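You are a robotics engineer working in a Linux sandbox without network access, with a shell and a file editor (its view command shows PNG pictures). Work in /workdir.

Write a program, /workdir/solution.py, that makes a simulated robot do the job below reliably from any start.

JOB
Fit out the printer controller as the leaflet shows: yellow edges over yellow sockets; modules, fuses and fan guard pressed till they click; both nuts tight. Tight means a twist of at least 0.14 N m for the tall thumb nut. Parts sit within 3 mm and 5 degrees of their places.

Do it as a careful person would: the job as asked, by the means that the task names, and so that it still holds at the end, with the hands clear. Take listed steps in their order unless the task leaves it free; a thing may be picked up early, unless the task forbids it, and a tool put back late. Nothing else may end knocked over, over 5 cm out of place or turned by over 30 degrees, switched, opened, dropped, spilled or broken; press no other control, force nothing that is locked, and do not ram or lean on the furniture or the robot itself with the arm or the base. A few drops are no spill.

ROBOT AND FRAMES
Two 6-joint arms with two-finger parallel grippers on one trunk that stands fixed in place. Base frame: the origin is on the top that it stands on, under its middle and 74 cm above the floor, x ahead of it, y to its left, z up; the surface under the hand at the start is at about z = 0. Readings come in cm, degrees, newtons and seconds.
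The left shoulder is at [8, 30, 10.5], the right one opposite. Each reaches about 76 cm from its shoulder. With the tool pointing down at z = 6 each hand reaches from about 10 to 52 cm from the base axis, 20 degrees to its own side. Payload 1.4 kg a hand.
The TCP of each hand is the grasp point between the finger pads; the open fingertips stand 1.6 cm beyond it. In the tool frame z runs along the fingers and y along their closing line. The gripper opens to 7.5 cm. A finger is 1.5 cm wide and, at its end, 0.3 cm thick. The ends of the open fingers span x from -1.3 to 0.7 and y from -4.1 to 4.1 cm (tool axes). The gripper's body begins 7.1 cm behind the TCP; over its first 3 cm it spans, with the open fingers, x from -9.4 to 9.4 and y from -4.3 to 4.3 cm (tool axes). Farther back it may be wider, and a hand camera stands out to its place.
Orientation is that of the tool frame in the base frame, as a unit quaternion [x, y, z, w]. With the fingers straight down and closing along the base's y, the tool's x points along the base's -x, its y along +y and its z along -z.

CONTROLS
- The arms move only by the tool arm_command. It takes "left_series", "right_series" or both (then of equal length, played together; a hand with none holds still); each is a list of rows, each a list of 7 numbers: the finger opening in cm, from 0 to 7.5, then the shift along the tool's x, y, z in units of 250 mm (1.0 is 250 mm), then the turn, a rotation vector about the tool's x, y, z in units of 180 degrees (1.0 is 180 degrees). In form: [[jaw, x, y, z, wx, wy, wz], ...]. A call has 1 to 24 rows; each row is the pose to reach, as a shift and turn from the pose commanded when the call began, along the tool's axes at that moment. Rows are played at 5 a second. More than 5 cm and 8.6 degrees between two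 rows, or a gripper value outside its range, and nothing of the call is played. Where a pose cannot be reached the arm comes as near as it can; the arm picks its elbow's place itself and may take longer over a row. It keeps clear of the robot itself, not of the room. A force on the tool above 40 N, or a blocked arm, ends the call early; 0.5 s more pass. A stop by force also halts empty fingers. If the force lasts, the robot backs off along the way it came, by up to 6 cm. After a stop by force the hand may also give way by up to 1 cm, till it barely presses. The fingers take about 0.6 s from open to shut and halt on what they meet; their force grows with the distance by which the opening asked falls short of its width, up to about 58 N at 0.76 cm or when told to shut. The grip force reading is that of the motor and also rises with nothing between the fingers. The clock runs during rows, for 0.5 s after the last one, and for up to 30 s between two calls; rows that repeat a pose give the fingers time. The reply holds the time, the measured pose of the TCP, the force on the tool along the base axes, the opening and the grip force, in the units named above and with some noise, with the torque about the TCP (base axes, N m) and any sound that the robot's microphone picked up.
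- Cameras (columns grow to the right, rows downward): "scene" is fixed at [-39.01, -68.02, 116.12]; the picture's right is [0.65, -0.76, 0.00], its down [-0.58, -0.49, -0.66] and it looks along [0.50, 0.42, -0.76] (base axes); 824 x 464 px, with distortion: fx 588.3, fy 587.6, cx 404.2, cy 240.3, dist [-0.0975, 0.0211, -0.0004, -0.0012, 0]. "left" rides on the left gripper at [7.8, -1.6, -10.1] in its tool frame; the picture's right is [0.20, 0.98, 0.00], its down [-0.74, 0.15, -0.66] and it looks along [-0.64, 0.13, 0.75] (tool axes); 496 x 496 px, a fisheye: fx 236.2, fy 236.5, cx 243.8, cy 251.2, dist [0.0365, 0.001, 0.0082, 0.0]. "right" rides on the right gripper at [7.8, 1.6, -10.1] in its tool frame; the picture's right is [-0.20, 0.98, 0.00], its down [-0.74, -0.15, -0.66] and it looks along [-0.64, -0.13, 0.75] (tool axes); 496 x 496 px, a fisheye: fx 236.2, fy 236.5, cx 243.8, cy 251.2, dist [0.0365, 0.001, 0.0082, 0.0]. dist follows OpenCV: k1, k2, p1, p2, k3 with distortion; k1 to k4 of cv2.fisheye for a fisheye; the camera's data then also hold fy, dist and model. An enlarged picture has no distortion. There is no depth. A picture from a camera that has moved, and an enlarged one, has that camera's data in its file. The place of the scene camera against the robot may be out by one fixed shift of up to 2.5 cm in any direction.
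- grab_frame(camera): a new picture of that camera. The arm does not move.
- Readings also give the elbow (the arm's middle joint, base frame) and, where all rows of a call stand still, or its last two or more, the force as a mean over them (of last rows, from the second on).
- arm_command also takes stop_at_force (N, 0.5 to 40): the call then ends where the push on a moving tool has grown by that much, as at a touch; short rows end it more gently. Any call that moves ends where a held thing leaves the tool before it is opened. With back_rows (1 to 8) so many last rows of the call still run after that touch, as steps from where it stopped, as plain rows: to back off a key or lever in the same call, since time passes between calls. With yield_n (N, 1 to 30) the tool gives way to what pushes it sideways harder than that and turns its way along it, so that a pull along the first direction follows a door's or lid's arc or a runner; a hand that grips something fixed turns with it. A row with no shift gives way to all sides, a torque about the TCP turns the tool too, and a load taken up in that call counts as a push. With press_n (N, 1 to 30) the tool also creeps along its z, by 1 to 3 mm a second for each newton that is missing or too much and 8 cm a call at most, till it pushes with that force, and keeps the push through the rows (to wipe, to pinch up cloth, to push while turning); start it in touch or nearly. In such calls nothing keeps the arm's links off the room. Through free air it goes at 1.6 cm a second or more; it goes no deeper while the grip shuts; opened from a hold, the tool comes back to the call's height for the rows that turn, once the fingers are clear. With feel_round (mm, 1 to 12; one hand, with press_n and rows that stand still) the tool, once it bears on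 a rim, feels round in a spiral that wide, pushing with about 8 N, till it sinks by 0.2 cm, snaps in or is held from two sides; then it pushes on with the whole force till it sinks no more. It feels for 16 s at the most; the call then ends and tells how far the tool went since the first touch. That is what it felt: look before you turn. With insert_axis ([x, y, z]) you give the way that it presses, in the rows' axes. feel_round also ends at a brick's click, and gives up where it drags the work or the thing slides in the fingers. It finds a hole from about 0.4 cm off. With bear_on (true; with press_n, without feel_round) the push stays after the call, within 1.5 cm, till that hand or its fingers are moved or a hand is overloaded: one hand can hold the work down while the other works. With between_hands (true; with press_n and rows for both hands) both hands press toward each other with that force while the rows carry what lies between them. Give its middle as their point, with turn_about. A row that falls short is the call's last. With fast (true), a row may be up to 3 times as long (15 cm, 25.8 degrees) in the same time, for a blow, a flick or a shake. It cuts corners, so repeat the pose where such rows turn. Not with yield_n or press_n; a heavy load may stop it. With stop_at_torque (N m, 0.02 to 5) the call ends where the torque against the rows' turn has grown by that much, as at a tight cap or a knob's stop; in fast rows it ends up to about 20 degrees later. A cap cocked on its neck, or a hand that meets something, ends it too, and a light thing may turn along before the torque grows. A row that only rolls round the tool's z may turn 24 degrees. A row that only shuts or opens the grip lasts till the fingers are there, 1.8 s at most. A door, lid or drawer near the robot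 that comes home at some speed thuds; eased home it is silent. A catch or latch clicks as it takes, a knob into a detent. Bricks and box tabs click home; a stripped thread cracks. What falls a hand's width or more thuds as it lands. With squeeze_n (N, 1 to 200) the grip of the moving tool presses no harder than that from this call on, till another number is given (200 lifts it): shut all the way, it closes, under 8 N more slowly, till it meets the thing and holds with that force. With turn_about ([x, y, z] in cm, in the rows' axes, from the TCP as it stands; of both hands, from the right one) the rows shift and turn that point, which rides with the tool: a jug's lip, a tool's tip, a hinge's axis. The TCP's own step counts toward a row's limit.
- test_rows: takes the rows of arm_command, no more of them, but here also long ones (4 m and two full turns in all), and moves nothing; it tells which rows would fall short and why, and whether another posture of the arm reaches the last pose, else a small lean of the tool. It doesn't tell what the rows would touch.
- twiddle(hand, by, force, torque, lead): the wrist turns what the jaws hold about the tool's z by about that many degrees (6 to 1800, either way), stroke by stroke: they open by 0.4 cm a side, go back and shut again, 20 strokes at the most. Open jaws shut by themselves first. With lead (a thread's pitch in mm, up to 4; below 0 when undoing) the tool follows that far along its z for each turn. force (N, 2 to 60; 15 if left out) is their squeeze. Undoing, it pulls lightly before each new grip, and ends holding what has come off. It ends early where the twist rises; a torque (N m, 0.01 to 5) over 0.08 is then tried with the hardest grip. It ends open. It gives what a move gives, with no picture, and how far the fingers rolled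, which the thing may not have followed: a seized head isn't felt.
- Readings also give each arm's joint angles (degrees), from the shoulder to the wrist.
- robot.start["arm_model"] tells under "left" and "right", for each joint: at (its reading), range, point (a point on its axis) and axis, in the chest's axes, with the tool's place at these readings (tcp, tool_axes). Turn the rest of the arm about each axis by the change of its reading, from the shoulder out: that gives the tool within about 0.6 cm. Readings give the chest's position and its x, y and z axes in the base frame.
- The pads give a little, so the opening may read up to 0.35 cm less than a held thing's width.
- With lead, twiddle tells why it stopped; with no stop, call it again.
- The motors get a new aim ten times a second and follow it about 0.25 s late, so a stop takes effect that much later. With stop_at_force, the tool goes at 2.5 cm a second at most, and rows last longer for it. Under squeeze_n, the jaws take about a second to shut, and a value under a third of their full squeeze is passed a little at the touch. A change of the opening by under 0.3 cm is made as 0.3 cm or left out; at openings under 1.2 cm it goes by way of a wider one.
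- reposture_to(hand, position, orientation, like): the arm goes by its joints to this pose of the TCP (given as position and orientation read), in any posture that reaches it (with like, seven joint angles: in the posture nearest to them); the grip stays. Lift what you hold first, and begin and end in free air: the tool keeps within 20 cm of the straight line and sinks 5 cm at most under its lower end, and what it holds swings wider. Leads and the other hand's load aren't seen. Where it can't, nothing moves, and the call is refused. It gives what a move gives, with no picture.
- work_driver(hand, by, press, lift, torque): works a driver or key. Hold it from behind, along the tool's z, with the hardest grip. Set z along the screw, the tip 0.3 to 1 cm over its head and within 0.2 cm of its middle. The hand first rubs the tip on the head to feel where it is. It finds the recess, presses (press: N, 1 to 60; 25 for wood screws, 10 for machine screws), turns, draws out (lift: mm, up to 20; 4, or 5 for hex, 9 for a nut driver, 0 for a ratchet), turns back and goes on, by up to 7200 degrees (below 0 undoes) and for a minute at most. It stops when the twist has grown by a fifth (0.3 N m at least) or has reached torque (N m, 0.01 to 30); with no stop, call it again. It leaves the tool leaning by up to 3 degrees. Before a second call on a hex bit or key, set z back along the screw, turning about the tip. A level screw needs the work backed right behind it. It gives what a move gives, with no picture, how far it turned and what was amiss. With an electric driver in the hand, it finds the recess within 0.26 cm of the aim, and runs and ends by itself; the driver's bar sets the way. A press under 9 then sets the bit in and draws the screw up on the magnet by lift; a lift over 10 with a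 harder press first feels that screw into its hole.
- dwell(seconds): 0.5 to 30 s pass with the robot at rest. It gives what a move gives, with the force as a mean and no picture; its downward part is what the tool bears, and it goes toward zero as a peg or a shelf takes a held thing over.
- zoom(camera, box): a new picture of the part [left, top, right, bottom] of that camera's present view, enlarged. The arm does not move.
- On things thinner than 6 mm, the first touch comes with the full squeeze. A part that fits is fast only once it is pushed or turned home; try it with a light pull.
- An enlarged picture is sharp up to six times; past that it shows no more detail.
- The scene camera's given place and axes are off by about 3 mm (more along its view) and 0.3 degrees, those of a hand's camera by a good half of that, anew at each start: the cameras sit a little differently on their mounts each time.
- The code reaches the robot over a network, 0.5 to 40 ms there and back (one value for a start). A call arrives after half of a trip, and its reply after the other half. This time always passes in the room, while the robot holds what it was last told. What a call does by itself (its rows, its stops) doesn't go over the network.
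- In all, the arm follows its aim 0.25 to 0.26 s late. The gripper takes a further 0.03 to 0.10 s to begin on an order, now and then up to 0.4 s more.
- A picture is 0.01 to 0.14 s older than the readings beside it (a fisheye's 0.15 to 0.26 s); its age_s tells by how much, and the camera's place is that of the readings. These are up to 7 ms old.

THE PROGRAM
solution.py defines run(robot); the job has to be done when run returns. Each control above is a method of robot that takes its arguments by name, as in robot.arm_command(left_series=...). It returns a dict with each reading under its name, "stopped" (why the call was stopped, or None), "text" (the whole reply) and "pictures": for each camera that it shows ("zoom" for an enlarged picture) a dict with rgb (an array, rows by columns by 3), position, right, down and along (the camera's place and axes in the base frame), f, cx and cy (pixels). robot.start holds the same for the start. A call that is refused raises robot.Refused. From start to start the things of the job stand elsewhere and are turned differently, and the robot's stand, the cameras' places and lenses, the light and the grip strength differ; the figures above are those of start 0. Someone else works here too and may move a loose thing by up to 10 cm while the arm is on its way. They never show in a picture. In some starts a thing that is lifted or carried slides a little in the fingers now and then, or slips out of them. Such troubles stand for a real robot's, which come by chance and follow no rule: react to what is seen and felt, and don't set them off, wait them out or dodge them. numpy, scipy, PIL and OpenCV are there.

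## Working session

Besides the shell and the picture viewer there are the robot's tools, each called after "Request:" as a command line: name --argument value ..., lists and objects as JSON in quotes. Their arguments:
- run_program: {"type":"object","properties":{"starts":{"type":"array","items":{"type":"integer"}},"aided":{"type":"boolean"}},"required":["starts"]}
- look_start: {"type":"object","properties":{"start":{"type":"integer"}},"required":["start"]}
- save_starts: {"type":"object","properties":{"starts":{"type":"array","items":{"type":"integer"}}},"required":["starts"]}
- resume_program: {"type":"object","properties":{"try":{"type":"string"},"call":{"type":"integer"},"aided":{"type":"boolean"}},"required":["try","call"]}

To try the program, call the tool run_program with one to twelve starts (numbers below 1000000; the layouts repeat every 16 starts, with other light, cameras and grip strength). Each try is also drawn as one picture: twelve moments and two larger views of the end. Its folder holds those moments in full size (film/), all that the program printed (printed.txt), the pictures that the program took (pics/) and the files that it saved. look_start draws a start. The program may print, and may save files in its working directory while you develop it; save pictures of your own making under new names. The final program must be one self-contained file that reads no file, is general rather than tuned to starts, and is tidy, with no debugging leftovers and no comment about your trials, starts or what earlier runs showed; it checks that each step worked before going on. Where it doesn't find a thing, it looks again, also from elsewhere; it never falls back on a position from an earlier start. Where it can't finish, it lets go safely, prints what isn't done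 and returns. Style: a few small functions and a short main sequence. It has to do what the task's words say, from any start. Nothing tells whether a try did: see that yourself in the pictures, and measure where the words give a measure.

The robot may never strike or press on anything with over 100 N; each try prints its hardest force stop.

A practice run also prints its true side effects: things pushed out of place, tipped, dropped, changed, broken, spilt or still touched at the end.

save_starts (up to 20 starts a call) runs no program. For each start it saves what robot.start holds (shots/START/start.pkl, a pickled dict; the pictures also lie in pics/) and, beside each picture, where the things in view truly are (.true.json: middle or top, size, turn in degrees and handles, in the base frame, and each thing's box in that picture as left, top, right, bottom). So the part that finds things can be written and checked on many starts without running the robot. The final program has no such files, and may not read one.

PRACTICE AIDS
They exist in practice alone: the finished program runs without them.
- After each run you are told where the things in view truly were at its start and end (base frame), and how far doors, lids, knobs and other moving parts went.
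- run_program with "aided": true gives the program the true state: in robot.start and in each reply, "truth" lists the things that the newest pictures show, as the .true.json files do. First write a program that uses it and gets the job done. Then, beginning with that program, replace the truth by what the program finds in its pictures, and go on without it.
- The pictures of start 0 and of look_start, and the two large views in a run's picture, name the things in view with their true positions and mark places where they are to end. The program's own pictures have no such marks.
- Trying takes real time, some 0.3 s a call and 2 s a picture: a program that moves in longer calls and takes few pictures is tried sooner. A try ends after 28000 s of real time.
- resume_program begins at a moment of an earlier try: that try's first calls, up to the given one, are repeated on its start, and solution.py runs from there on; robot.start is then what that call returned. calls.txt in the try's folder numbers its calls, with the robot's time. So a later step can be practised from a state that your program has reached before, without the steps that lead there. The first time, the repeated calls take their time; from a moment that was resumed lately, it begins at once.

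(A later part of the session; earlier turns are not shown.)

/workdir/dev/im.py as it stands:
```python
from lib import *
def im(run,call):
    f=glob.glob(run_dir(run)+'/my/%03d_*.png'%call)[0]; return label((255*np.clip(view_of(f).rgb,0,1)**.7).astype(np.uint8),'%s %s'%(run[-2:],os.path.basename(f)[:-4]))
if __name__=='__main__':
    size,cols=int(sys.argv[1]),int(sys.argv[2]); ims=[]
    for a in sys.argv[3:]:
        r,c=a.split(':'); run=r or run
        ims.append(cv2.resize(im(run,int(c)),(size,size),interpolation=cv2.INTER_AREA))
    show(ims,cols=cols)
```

```bash
cd /workdir/dev; export OMP_NUM_THREADS=1 OPENBLAS_NUM_THREADS=1; ls ../runs/026_start49/*.pkl ../runs/026_start48/*.pkl | xargs -n1 basename | tr '\n' ' '; cat ed.py; cat ../src/a_geometry.py | sed -n 1,90p | grep -n "^def \|^import\|^from"; cd ..; dev/lg 026_start34 195 225 3 170
```

```text
bench0_53.pkl bench1_139.pkl bench2_200.pkl bench3_251.pkl bench4_322.pkl bench5_462.pkl cases.pkl moves.pkl bench0_47.pkl bench1_219.pkl bench2_387.pkl cases.pkl moves.pkl def _p(f): return '/workdir/src/'+f+('' if f.endswith('.py') else '.py')
def sub(f,a,b,n=1):
    s=open(_p(f)).read(); assert s.count(a)>=1,(f,a); assert n==0 or s.count(a)==n,(f,a,s.count(a)); open(_p(f),'w').write(s.replace(a,b))
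def cut(f,a,b,new):
    s=open(_p(f)).read(); i=s.index(a); j=s.index(b,i) if b else len(s); open(_p(f),'w').write(s[:i]+new+s[j:])
1:import contextlib
2:import functools
3:import itertools
4:from dataclasses import dataclass
6:import cv2
7:import numpy as np
8:from scipy.optimize import least_squares
9:from scipy.spatial import ConvexHull
10:from scipy.spatial.transform import Rotation
17:def pose(position=(0, 0, 0), axes=np.eye(3)):
24:def length(vector):
28:def unit(vector):
32:def turn(axis, degrees, centre=(0, 0, 0)):
40:def inverse(frame):
45:def moved(frame, points):
52:def from_twist(twist):
57:def to_twist(frame):
61:def apart(first, second):
67:def between(first, second, share):
71:def angle_between(first, second):
75:def swing(axis, first, second):
81:def turn_onto(first, second, centre):
86:def frame_along(z_axis, x_hint, position=(0, 0, 0)):
196 ~ search drv <[41.13 4.43 1.40 z(.15 .97 -.17)] .45>
196 ~ search relay <[40.29 4.85 1.92 z(-.07 -.96 .26)] .23>
196 ~ search radio <[41.08 4.41 1.49 z(.15 .99 -.01)] .19>
196 ~ search nut <[42.13 5.68 -1.55 z(.01 -1.00 -.02)] .37>
196 ~ search fan <[42.12 3.83 -1.29 z(-.65 -.04 -.76)] .17>
196 = identify (drv, [41.13 4.43 1.40 z(.15 .97 -.17)])
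197 l 13 j3.43 g3.47 f0 p [37.48 7.46 10.3] F [3 -1 0]
198 l 13 j3.43 g3.47 f0 p [41.05 4.88 5.94] F [-2 1 1]
198 take_hold left drv [41.13 4.43 1.40 z(.15 .97 -.17)] 2.03
199 ~ track drv <[40.89 4.47 1.33 z(.15 .97 -.17)] .61>
199 ~ fit drv <[40.90 4.45 1.31 z(.15 .97 -.17)] .58>
200 l 6 j3.43 g3.47 f0 p [40.62 4.55 4.46] F [-2 1 -1]
201 ~ track drv <[40.80 4.35 1.38 z(.15 .97 -.17)] .61>
201 ~ fit drv <[40.81 4.35 1.39 z(.15 .98 -.17)] .54>
202 l 7 j3.43 g3.47 f0 p [40.37 4.43 3.25] F [0 1 12]
203 l 4 press_n 1 j3.43 g3.47 f0 p [40.47 4.45 3.44] F [-3 1 -1]
203 = close_in [40.80 4.35 1.38 z(.15 .97 -.17)]
204 l 2 j.00 g2.38 f53 p [40.24 4.5 3.4] F [-2 3 -1]
205 l 2 j.00 g2.34 f53 p [40.24 4.5 3.4] F [-2 3 0]
206 l 7 j.00 g2.38 f0 p [40.43 4.58 4.98] F [2 -2 1] stopped in row 3 (left hand) the force on the tool passed its limit at 47 N (the readings are from after the stop)
206 SETBACK stopped in row 3 (left hand) the force on the tool passed its limit at 47 N (the readings are from after the stop)
206 take_stock
207 l 2 j.00 g.00 f41 p [40.17 4.64 3.94] F [0 0 0]
208 l 2 j1.70 g1.68 f0 p [39.9 4.74 3.97] F [-2 1 2]
208 inspect left drv [40.47 5.65 .6]
209 l 8 j1.70 g1.72 f0 p [39.34 3.02 11.03] F [-3 3 -1]
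211 ~ search drv <[41.47 4.49 1.30 z(.05 .99 -.14)] .50>
211 ~ search relay <[40.75 5.68 -.43 z(-.00 1.00 -.02)] .17>
211 ~ search radio <[40.89 6.16 -.39 z(.89 -.22 -.39)] .12>
211 ~ search nut <[40.69 6.14 2.58 z(.00 1.00 -.03)] .25>
211 ~ search fan <[41.25 5.02 -2.30 z(.02 .02 1.00)] .15>
211 = identify (drv, [41.47 4.49 1.30 z(.05 .99 -.14)])
212 l 22 j1.70 g1.72 f0 p [26.64 40.2 22.98] F [1 -1 2]
213 r 23 j3.43 g3.43 f0 p [41.03 4.62 5.62] F [-3 -3 0]
213 take_hold right drv [41.47 4.49 1.30 z(.05 .99 -.14)] 2.03
214 ~ track drv <[41.40 4.62 1.31 z(.05 .99 -.15)] .47>
214 ~ fit drv <[41.39 4.61 1.33 z(.05 .99 -.15)] .30>
215 r 6 j3.43 g3.43 f0 p [41.02 5.23 4.54] F [-4 -4 -1]
216 ~ track drv <[41.33 4.69 1.32 z(.05 .99 -.15)] .48>
216 ~ fit drv <[41.33 4.68 1.34 z(.05 .99 -.15)] .30>
217 r 7 j3.43 g3.43 f0 p [40.82 5.53 3.] F [-2 -4 6]
218 r 6 j3.43 g3.43 f1 p [40.94 5.38 2.92] F [-4 -5 8]
218 = close_in [41.33 4.69 1.32 z(.05 .99 -.15)]
219 r 2 j.00 g2.34 f53 p [40.57 5.32 2.89] F [-1 -1 13]
220 r 2 j.00 g2.34 f53 p [40.57 5.32 2.89] F [0 0 12]
221 r 7 j.00 g2.34 f0 p [40.78 5.32 3.85] F [-1 0 0] stopped in row 5 (right hand) the force on the tool passed its limit at 40 N (the readings are from after the stop)
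221 SETBACK stopped in row 5 (right hand) the force on the tool passed its limit at 40 N (the readings are from after the stop)
221 take_stock
222 r 2 j.00 g.00 f47 p [41.4 5.21 4.16] F [-2 -4 5]
223 r 2 j1.70 g1.72 f0 p [41.57 5.26 4.45] F [-4 -4 -1]
223 inspect left drv [41.58 5.74 .6]
224 r 23 j1.70 g1.72 f0 p [26.83 -39.98 22.13] F [1 -1 1]
225 l 17 j1.70 g1.72 f0 p [40.41 3.71 11.23] F [-3 3 -2]
```

```bash
cd /workdir/dev; export OMP_NUM_THREADS=1 OPENBLAS_NUM_THREADS=1; python im.py 400 3 026_start34:195 :196 :201 :211 :214 :216; cd ..; dev/lg 026_start34 225 250 3 170 | grep -v "search \(relay\|radio\|nut\|fan\)"
```

```text
225 l 17 j1.70 g1.72 f0 p [40.41 3.71 11.23] F [-3 3 -2]
227 ~ search drv <[41.40 4.65 1.67 z(.00 .97 -.25)] .50>
227 = identify (drv, [41.40 4.65 1.67 z(.00 .97 -.25)])
228 l 13 j2.91 g2.89 f0 p [41.18 4.56 5.82] F [1 -2 1]
228 take_hold left drv [41.40 4.65 1.67 z(.00 .97 -.25)] 1.51
229 ~ track drv <[41.34 4.81 1.70 z(.01 .97 -.24)] .41>
229 ~ search drv <[41.34 4.81 1.70 z(.01 .97 -.24)] .41>
229 ~ fit drv <[41.33 4.83 1.71 z(.01 .97 -.24)] .36>
230 l 6 j2.91 g2.89 f0 p [40.99 4.53 4.55] F [3 -2 0]
231 ~ track drv <[41.30 4.77 1.76 z(.01 .97 -.23)] .42>
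231 ~ fit drv <[41.30 4.79 1.76 z(.01 .97 -.23)] .37>
232 l 7 j2.91 g2.92 f1 p [40.69 4.55 3.37] F [-2 0 10]
233 l 4 press_n 1 j2.91 g2.89 f0 p [40.83 4.53 3.52] F [-2 2 0]
233 = close_in [41.30 4.75 1.73 z(.01 .97 -.23)]
234 l 2 j.00 g1.40 f53 p [40.81 4.42 3.54] F [-2 2 2]
235 l 2 j.00 g1.40 f53 p [40.82 4.41 3.54] F [-2 2 0]
236 l 7 j.00 g1.40 f52 p [40.86 4.48 7.02] F [1 -2 0]
236 look_in_hand left
237 ~ track drv <[41.27 4.66 5.16 z(-.04 .97 -.24)] .39>
237 ~ search drv <[41.27 4.66 5.16 z(-.04 .97 -.24)] .39>
237 ~ fit drv <[41.27 4.67 5.17 z(-.04 .97 -.24)] .36>
237 hand_over left (2.60, -1.80, 1.53)
238 l 18 j.00 g1.40 f53 p [33.29 18.59 10.7] F [2 0 1]
239 l 17 j.00 g1.40 f53 p [31.82 24.55 11.04] F [1 1 0]
239 look_in_hand left
240 ~ track drv <[32.42 23.74 9.24 z(.36 -.78 .51)] .36>
240 ~ search drv <[32.29 23.92 9.52 z(.39 -.83 .41)] .37>
240 ~ fit drv <[32.42 23.74 9.26 z(.36 -.78 .51)] .33>
241 r 22 j2.80 g2.81 f0 p [33.69 17.56 12.85] F [-2 -2 -1]
241 take_hold right drv [32.34 23.65 9.23 z(.36 -.78 .51)] 1.40
242 ~ track drv <[32.58 23.68 9.57 z(.34 -.78 .53)] .52>
242 ~ fit drv <[32.49 23.46 9.69 z(.34 -.78 .52)] .41>
243 r 7 j2.80 g2.81 f0 p [33.24 20.16 12.16] F [-2 -3 0]
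244 ~ track drv <[32.40 23.79 9.56 z(.34 -.78 .52)] .52>
244 ~ fit drv <[32.40 23.80 9.56 z(.34 -.78 .52)] .44>
245 r 6 j2.80 g2.81 f0 p [33.14 20.32 12.] F [2 2 0]
246 ~ track drv <[32.41 23.79 9.71 z(.34 -.78 .52)] .51>
246 ~ fit drv <[32.42 23.80 9.70 z(.34 -.78 .52)] .41>
247 r 6 j2.80 g2.81 f0 p [33.14 20.31 12.52] F [3 3 0]
248 ~ track drv <[32.40 23.80 9.70 z(.34 -.78 .52)] .48>
248 ~ fit drv <[32.41 23.81 9.70 z(.33 -.78 .52)] .39>
249 r 7 j2.80 g2.81 f0 p [32.84 21.81 11.87] F [0 -1 2]
250 r 6 j2.80 g2.81 f0 p [32.91 22.01 11.75] F [-4 -3 0]
250 = close_in [32.43 23.91 9.65 z(.35 -.78 .52)]
```

View /workdir/pics/m.png

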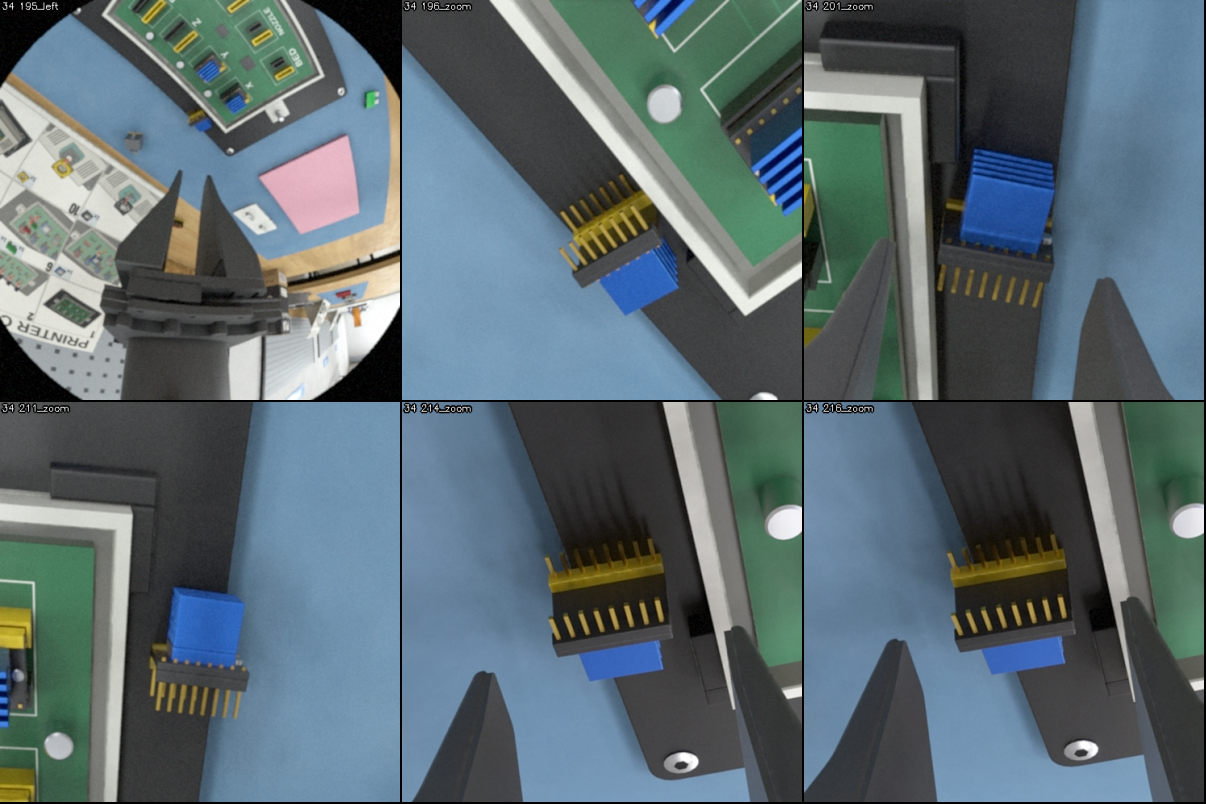

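```bash
cd /workdir; dev/lg 026_start54 1275 1295 3 150 | grep -v "~"; echo; for r in 34 53 55 56 59; do dev/lg 026_start$r 0 2000 'press_n (16|28|15)|press_n 1 j.00|pop' 140 | tail -4; echo; done; grep -l "heard: .*pop" runs/02[2-6]*/log.txt; cat src/f_chain.py
```

```text
1275 miss [-.09 -.12 .9] [0. 0. .2] v2 held [-.37 .00 1.80 z(.39 -.00 -.92)]
1276 l 6 j.00 g4.12 f55 p [33.97 20.01 9.81] F [0 0 0]
1278 miss [-.02 .01 .92] [.1 -.3 0.] v2 held [-.35 -.01 1.78 z(.39 -.01 -.92)]
1278 press_home
1279 l 6 press_n 4 j.00 g4.12 f54 p [33.89 19.97 8.94] F [0 7 13]
1281 miss [.04 .03 .13] [.3 -.5 0.] v2 held [-.35 -.01 1.78 z(.39 -.01 -.92)]
1282 l 6 press_n 16 j.00 g4.12 f55 p [33.87 19.97 8.86] F [0 10 18]
1283 l 6 press_n 28 j.00 g4.12 f54 p [33.62 19.97 8.28] F [1 16 30] heard snap
1284 l 8 press_n 1 j.00 g4.12 f55 p [33.9 19.98 9.14] F [0 1 0] heard pop
1286 miss [.05 .03 .28] [-.1 -.5 -.2] v2 held [-.35 -.01 1.76 z(.39 -.01 -.92)]
1286 = press_home True
1287 l 2 j4.92 g4.91 f0 p [33.86 19.93 9.1] F [-1 0 1]
1288 l 7 j4.92 g4.91 f0 p [34.18 21.32 11.95] F [1 0 0]
1290 miss [-0. -.02 .15] [-.2 .2 -.3] v2 held [-.43 .17 4.90 z(.40 .00 -.92)]
1290 DONE 13
1290 clear_hands
1290 take_stock
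1291 l 18 j4.92 g4.91 f0 p [26.7 39.73 21.87] F [1 0 2]
1292 r 14 j2.92 g2.92 f0 p [39.5 -26.25 20.49] F [0 0 -1]
1293 r 14 j2.92 g2.92 f0 p [26.51 -39.98 22.59] F [0 1 -2]

1330 r 6 press_n 15, feel_round 2 j.00 g4.10 f52 p [33.7 .4 9.27] F [-1 -1 5] the right tool went since the first touch [.07, .17, -.58] | s
1331 r 6 press_n 16 j.00 g4.10 f53 p [33.69 .38 9.08] F [-1 1 16]
1332 r 6 press_n 28 j.00 g4.10 f53 p [33.54 .21 8.68] F [-1 0 28] heard snap
1333 r 8 press_n 1 j.00 g4.10 f53 p [33.67 .36 9.12] F [-1 -3 3]

1234 r 8 press_n 1 j.00 g3.90 f57 p [34.03 -10.3 7.8] F [2 2 4]
1272 r 6 press_n 16 j.00 g4.07 f57 p [34.31 -10.72 8.7] F [-1 -2 17]
1273 r 6 press_n 28 j.00 g4.07 f57 p [34.08 -10.77 8.05] F [-2 -4 26] heard snap
1274 r 8 press_n 1 j.00 g4.07 f57 p [34.31 -10.72 8.74] F [-2 0 0]

1005 r 4 press_n 1 j.00 g1.73 f59 p [34.41 .72 6.57] F [2 -4 1]
1054 r 8 press_n 1 j.00 g3.86 f59 p [33.98 9.3 7.96] F [0 0 2]
1093 l 6 press_n 16 j.00 g4.09 f59 p [34.01 11. 8.34] F [0 6 14] heard snap
1094 l 8 press_n 1 j.00 g4.09 f59 p [34.08 11.05 8.47] F [3 0 6]

1197 l 8 press_n 1 j.00 g3.90 f55 p [34.48 9.61 8.09] F [-2 2 1]
1235 r 6 press_n 16 j.00 g4.06 f55 p [34.17 9.06 8.97] F [0 -1 17]
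1236 r 6 press_n 28 j.00 g4.06 f55 p [33.95 9.01 8.4] F [-1 -5 26] heard snap
1237 r 8 press_n 1 j.00 g4.06 f55 p [34.15 9.13 9.06] F [-3 -4 2]

1172 r 8 press_n 1 j.00 g3.89 f50 p [34.47 10.2 8.93] F [-1 1 1]
1205 r 6 press_n 16 j.00 g4.07 f50 p [34.45 10.37 9.67] F [0 -2 17]
1206 r 6 press_n 28 j.00 g4.07 f49 p [34.31 10.27 9.11] F [-3 -6 26] heard snap
1207 r 8 press_n 1 j.00 g4.07 f50 p [34.41 10.4 9.76] F [-3 -4 1]

runs/025_start20/log.txt
runs/025_start26/log.txt
runs/026_start34/log.txt
runs/026_start54/log.txt
# ---------------------------------------------------------------- the chain of an arm's joints

JOINTS = [0, 1, 3, 4, 5, 6]


class Chain:
    """Kinematics of one arm: an upright axis, three parallel ones and a wrist of two that cross."""

    def __init__(self, model, chest):
        self.rest, self.limits = np.array(model["at"])[JOINTS], np.array(model["range"])[JOINTS]
        self.points, self.axes = np.array(model["point"])[JOINTS] + chest, unit(np.array(model["axis"])[JOINTS])
        self.rest_tool = frame_along(model["tool_axes"][2], model["tool_axes"][0], np.add(model["tcp"], chest))
        self.wrist = self.points[5] + self.axes[5] * ((self.points[4] - self.points[5]) @ self.axes[5])

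    def motions(self, joints):
        """How each link has moved from the rest posture."""
        changes = np.moveaxis(joints - self.rest, -1, 0)
        return list(itertools.accumulate(map(turn, self.axes, changes, self.points), np.matmul))

    def tool(self, joints):
        return self.motions(joints)[-1] @ self.rest_tool

    def solve(self, tool):
        """The joint angles for a pose of the tool, whatever their limits; NaN where it is too far away."""
        (base, shoulder, elbow, pitch), (upright, level) = self.points[:4], self.axes[:2]
        motion, pointing = tool @ inverse(self.rest_tool), self.axes[5]
        first = swing(upright, self.wrist - base, moved(motion, self.wrist) - base)
        motion = turn(upright, -first, base) @ motion
        aim = motion[..., :3, :3] @ pointing
        lean = swing(level, pointing, aim)
        fifth = swing(self.axes[4], pointing, (turn(level, -lean) @ motion)[..., :3, :3] @ pointing)
        reach = moved(motion, self.wrist) - moved(turn(level, lean), self.wrist - pitch) - shoulder
        upper, lower = elbow - shoulder, pitch - elbow
        cosine = (length(reach) ** 2 - upper @ upper - lower @ lower) / (2 * length(upper) * length(lower))
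        third = np.degrees(np.arccos(np.where(abs(cosine) < 1, cosine, np.nan))) - swing(level, upper, lower)
        second = swing(level, upper + moved(turn(level, third), lower), reach)
        rolled = (turn(self.axes[4], -fifth) @ turn(level, -lean) @ motion)[..., :3, :3] @ level
        changes = np.stack([first, second, third, lean - second - third, fifth, swing(pointing, level, rolled)], -1)
        return (self.rest + changes + 180) % 360 - 180

    def roll(self, joints):
        """The last joint's angle, counted about the tool's z."""
        return joints[..., 5] * np.sign(self.axes[5] @ self.rest_tool[:3, 2])

    def slack(self, joints):
        """Degrees left to the nearest joint limit."""
        return np.nan_to_num(np.minimum(joints - self.limits[:, 0], self.limits[:, 1] - joints).min(-1), nan=-180)
```

```bash
cd /workdir/dev; cat t4.py; cd ..; dev/lg 026_start63 0 2000 'STEP 9' ; dev/lg 026_start54 0 2000 'STEP 9|STEP 10|made out'; dev/lg 026_start63 800 2000 1 | head -60 | cut -c1-90 | paste - - 
```

```text
from lib import *
for r in sorted(glob.glob('/workdir/runs/02[56]_*')):
    cs=cases(r); out=[]
    for i,c in enumerate(cs):
        if c['fn']=='fit' and c['shape']=='lid' and c['also'] and i+2<len(cs) and cs[i+1]['fn']=='track' and cs[i+1]['shape']=='lid' and cs[i+2]['fn']=='track':
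            B=[T for s,T in c['blockers']][-1]@pose(.03*Z); b1=max(cs[i-4:i-2],key=lambda c:(c['share']-.12)*c['count']); b2=cs[i-1]
            m=[(inverse(B)@cs[i+k]['frame'])[:3,3]-(0,0,1.6) for k in (1,2)]
            ray=unit(B[:3,3]-c['also'][0]['camera'][:3,3])
            out.append('%d b1 %.2f/%d b2 %.2f/%d hold %s side %s %.2f ray %s'%(c['call'],b1['share'],b1['count'],b2['share'],b2['count'],m[0].round(2),m[1].round(2),cs[i+2]['share'],ray.round(1)))
    if out: print(r[-11:]); print('  '+'\n  '.join(out[-2:] if '63' not in r else out[:10]))
864 STEP 9
737 STEP 9
768 SETBACK a parts place cant be made out
782 SETBACK a parts place cant be made out
823 SETBACK a parts place cant be made out
856 STEP 10
803 hand_over left (-1.00, -5.60, 1.53)	804 l 22 j.00 g.00 f40 p [19.83 1.59 15.84] F [1 -2 1] heard thud | stopped in row 16 (lef
804 SETBACK a part has slipped out	806 inspect right red fuse [20.68 -.25 .6]
810 = identify (None, None)	810 inspect left red fuse [17. 8.75 .6]
814 = identify (red fuse, [17.12 7.19 .09	824 hand_over left (-1.00, -5.60, 1.53)
846 miss [-.12 .19 2.58] [-.6 .4 1.2] v2	851 miss [-0. .08 .85] [1.2 .8 .1] v2
854 miss [.01 .15 .61] [1. .3 -.7] v2	855 r 6 press_n 15, feel_round 2 j.00 g.41 f52 p [27.81 -15.5 4.91] F [0 3 8] the right to
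857 r 6 press_n 28 j.00 g.41 f52 p [27.61 -15.63 3.93] F [-2 5 27] heard snap	860 miss [.03 .01 .03] [-2. -.1 .9] v2
864 miss [.02 .03 -.05] [-1. -.9 .2] v2	864 STEP 9
864 inspect right lid [40.75 -42. .6]	868 = identify (lid, [39.23 -41.60 -.01
878 r 15 j.00 g.00 f40 p [38.67 -26.55 12.96] F [-3 -1 -1] stopped in row 5 (right hand) t	878 SETBACK a part has slipped out
880 inspect right lid [38.89 -26.65 .6]	883 = identify (None, None)
883 inspect right lid [41.75 -36.75 .6]	886 = identify (lid, [39.41 -36.24 .05
902 miss [-.12 .11 3.61] [-.7 1.1 .1] v2	907 miss [-.48 -0. 1.63] [.5 -.2 0.] v2
912 miss [.31 -0. 1.55] [.3 -.2 .4] v2	917 miss [.01 .09 1.53] [-.8 -1. -.2] v2
920 miss [-.13 .08 1.39] [-.8 0. -.1] v2	921 r 6 press_n 8, feel_round 2 j.00 g4.73 f52 p [28.43 -10.24 7.55] F [2 3 5] the right t
924 miss [-.25 .17 .88] [5. -1.1 1.1] v2	927 miss [-.15 .23 2.2] [4.9 -1.1 .2] v2
932 miss [-.17 .31 1.82] [.7 .1 .6] v2	937 miss [.07 .38 1.67] [-.4 -.1 .3] v2
942 miss [.08 -.82 1.69] [-.4 -.4 .2] v2	947 miss [-.05 .42 1.89] [.5 .3 -.1] v2
951 miss [-.01 -.46 1.57] [-.6 0. .2] v2	956 miss [.04 .41 1.79] [-.8 -.2 -.3] v2
960 miss [-.01 -.56 1.73] [.6 0. .3] v2	965 miss [.08 .41 1.72] [-.5 -.3 -.1] v2
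970 miss [-.09 .37 1.87] [.6 .4 0.] v2	972 SETBACK it cant be brought over its place
979 miss [0. .51 3.23] [.1 .2 -0.] v2	982 miss [-.04 .43 1.4] [-1.6 .3 -.1] v2
986 miss [.09 -1.08 1.85] [.9 -.6 -.4] v2	991 miss [.08 .42 1.79] [-.3 -.2 -.1] v2
996 miss [.04 .39 1.72] [.2 -.1 -.2] v2	1001 miss [-.16 -.88 1.82] [.2 .4 .1] v2
1006 miss [-.02 .36 1.92] [.5 0. .2] v2	1010 miss [.1 .42 1.56] [-.8 -.2 -.1] v2
1013 miss [-.04 -.97 1.85] [-.1 -0. .1] v2	1018 miss [-.04 .42 1.65] [-.5 -.4 -.2] v2
1019 SETBACK it cant be brought over its place	1026 miss [.04 .5 3.24] [.4 .5 .1] v2
1031 miss [.02 .41 1.84] [.2 -.2 .2] v2	1035 miss [-.01 -.87 1.64] [-.6 -.1 .2] v2
1040 miss [.09 .42 1.88] [-.7 -.3 -.2] v2	1045 miss [-.19 -.55 1.79] [.5 .4 0.] v2
1049 miss [-0. .42 1.92] [.6 -.2 .1] v2	1054 miss [.09 .42 1.6] [-.5 0. .1] v2
```

```bash
cd /workdir/dev; export OMP_NUM_THREADS=1 OPENBLAS_NUM_THREADS=1; python cs.py 400 4 026_start63:936:0:0 :937:0:0 :941:0:0 :942:0:0 026_start54:768:0:0 :767:0:0 026_start55:0 2>&1 | tail -2; cat cs.py;  python im.py 400 3 026_start63:936 :937 :941 :942 026_start54:768 :782
```

```text
             ~~~^^^^^^^^^^^^^^^^^^^^^^^^^^^^^^^^^^^^^^^^^^^^^^^^^^^^^^^
ValueError: max() iterable argument is empty
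from lib import *
# usage: cs.py size cols run:call[:crop[:index]] ...   draws the best (or index-th) part case of a call, with the board case if any
size,cols=int(sys.argv[1]),int(sys.argv[2]); ims=[]; cache={}
for a in sys.argv[3:]:
    if ':' not in a or a[0]==':' : a=run+':'+a.lstrip(':')
    run,call,*rest=a.split(':'); crop=float(rest[0]) if rest and rest[0] else None
    if run not in cache: cache[run]=cases(run)
    call=str(max(c['call'] for c in cache[run] if c['call']<=int(call))); cs=[c for c in cache[run] if c['call']==int(call)]
    parts=[c for c in cs if isinstance(c['shape'],str) and c['shape']!='board'] or cs
    c=parts[int(rest[1])] if len(rest)>1 else max(parts,key=lambda c:c['share'])
    v=case_view(c['also'][0] if c.get('also') else c)
    ims.append(label(draw(v,[(case_shape(c),c['frame'])],size,crop),'%s %s %s %.2f n%d'%(run[-2:],call,c['fn'],c['share'],c['count'])))
show(ims,cols=cols)
```

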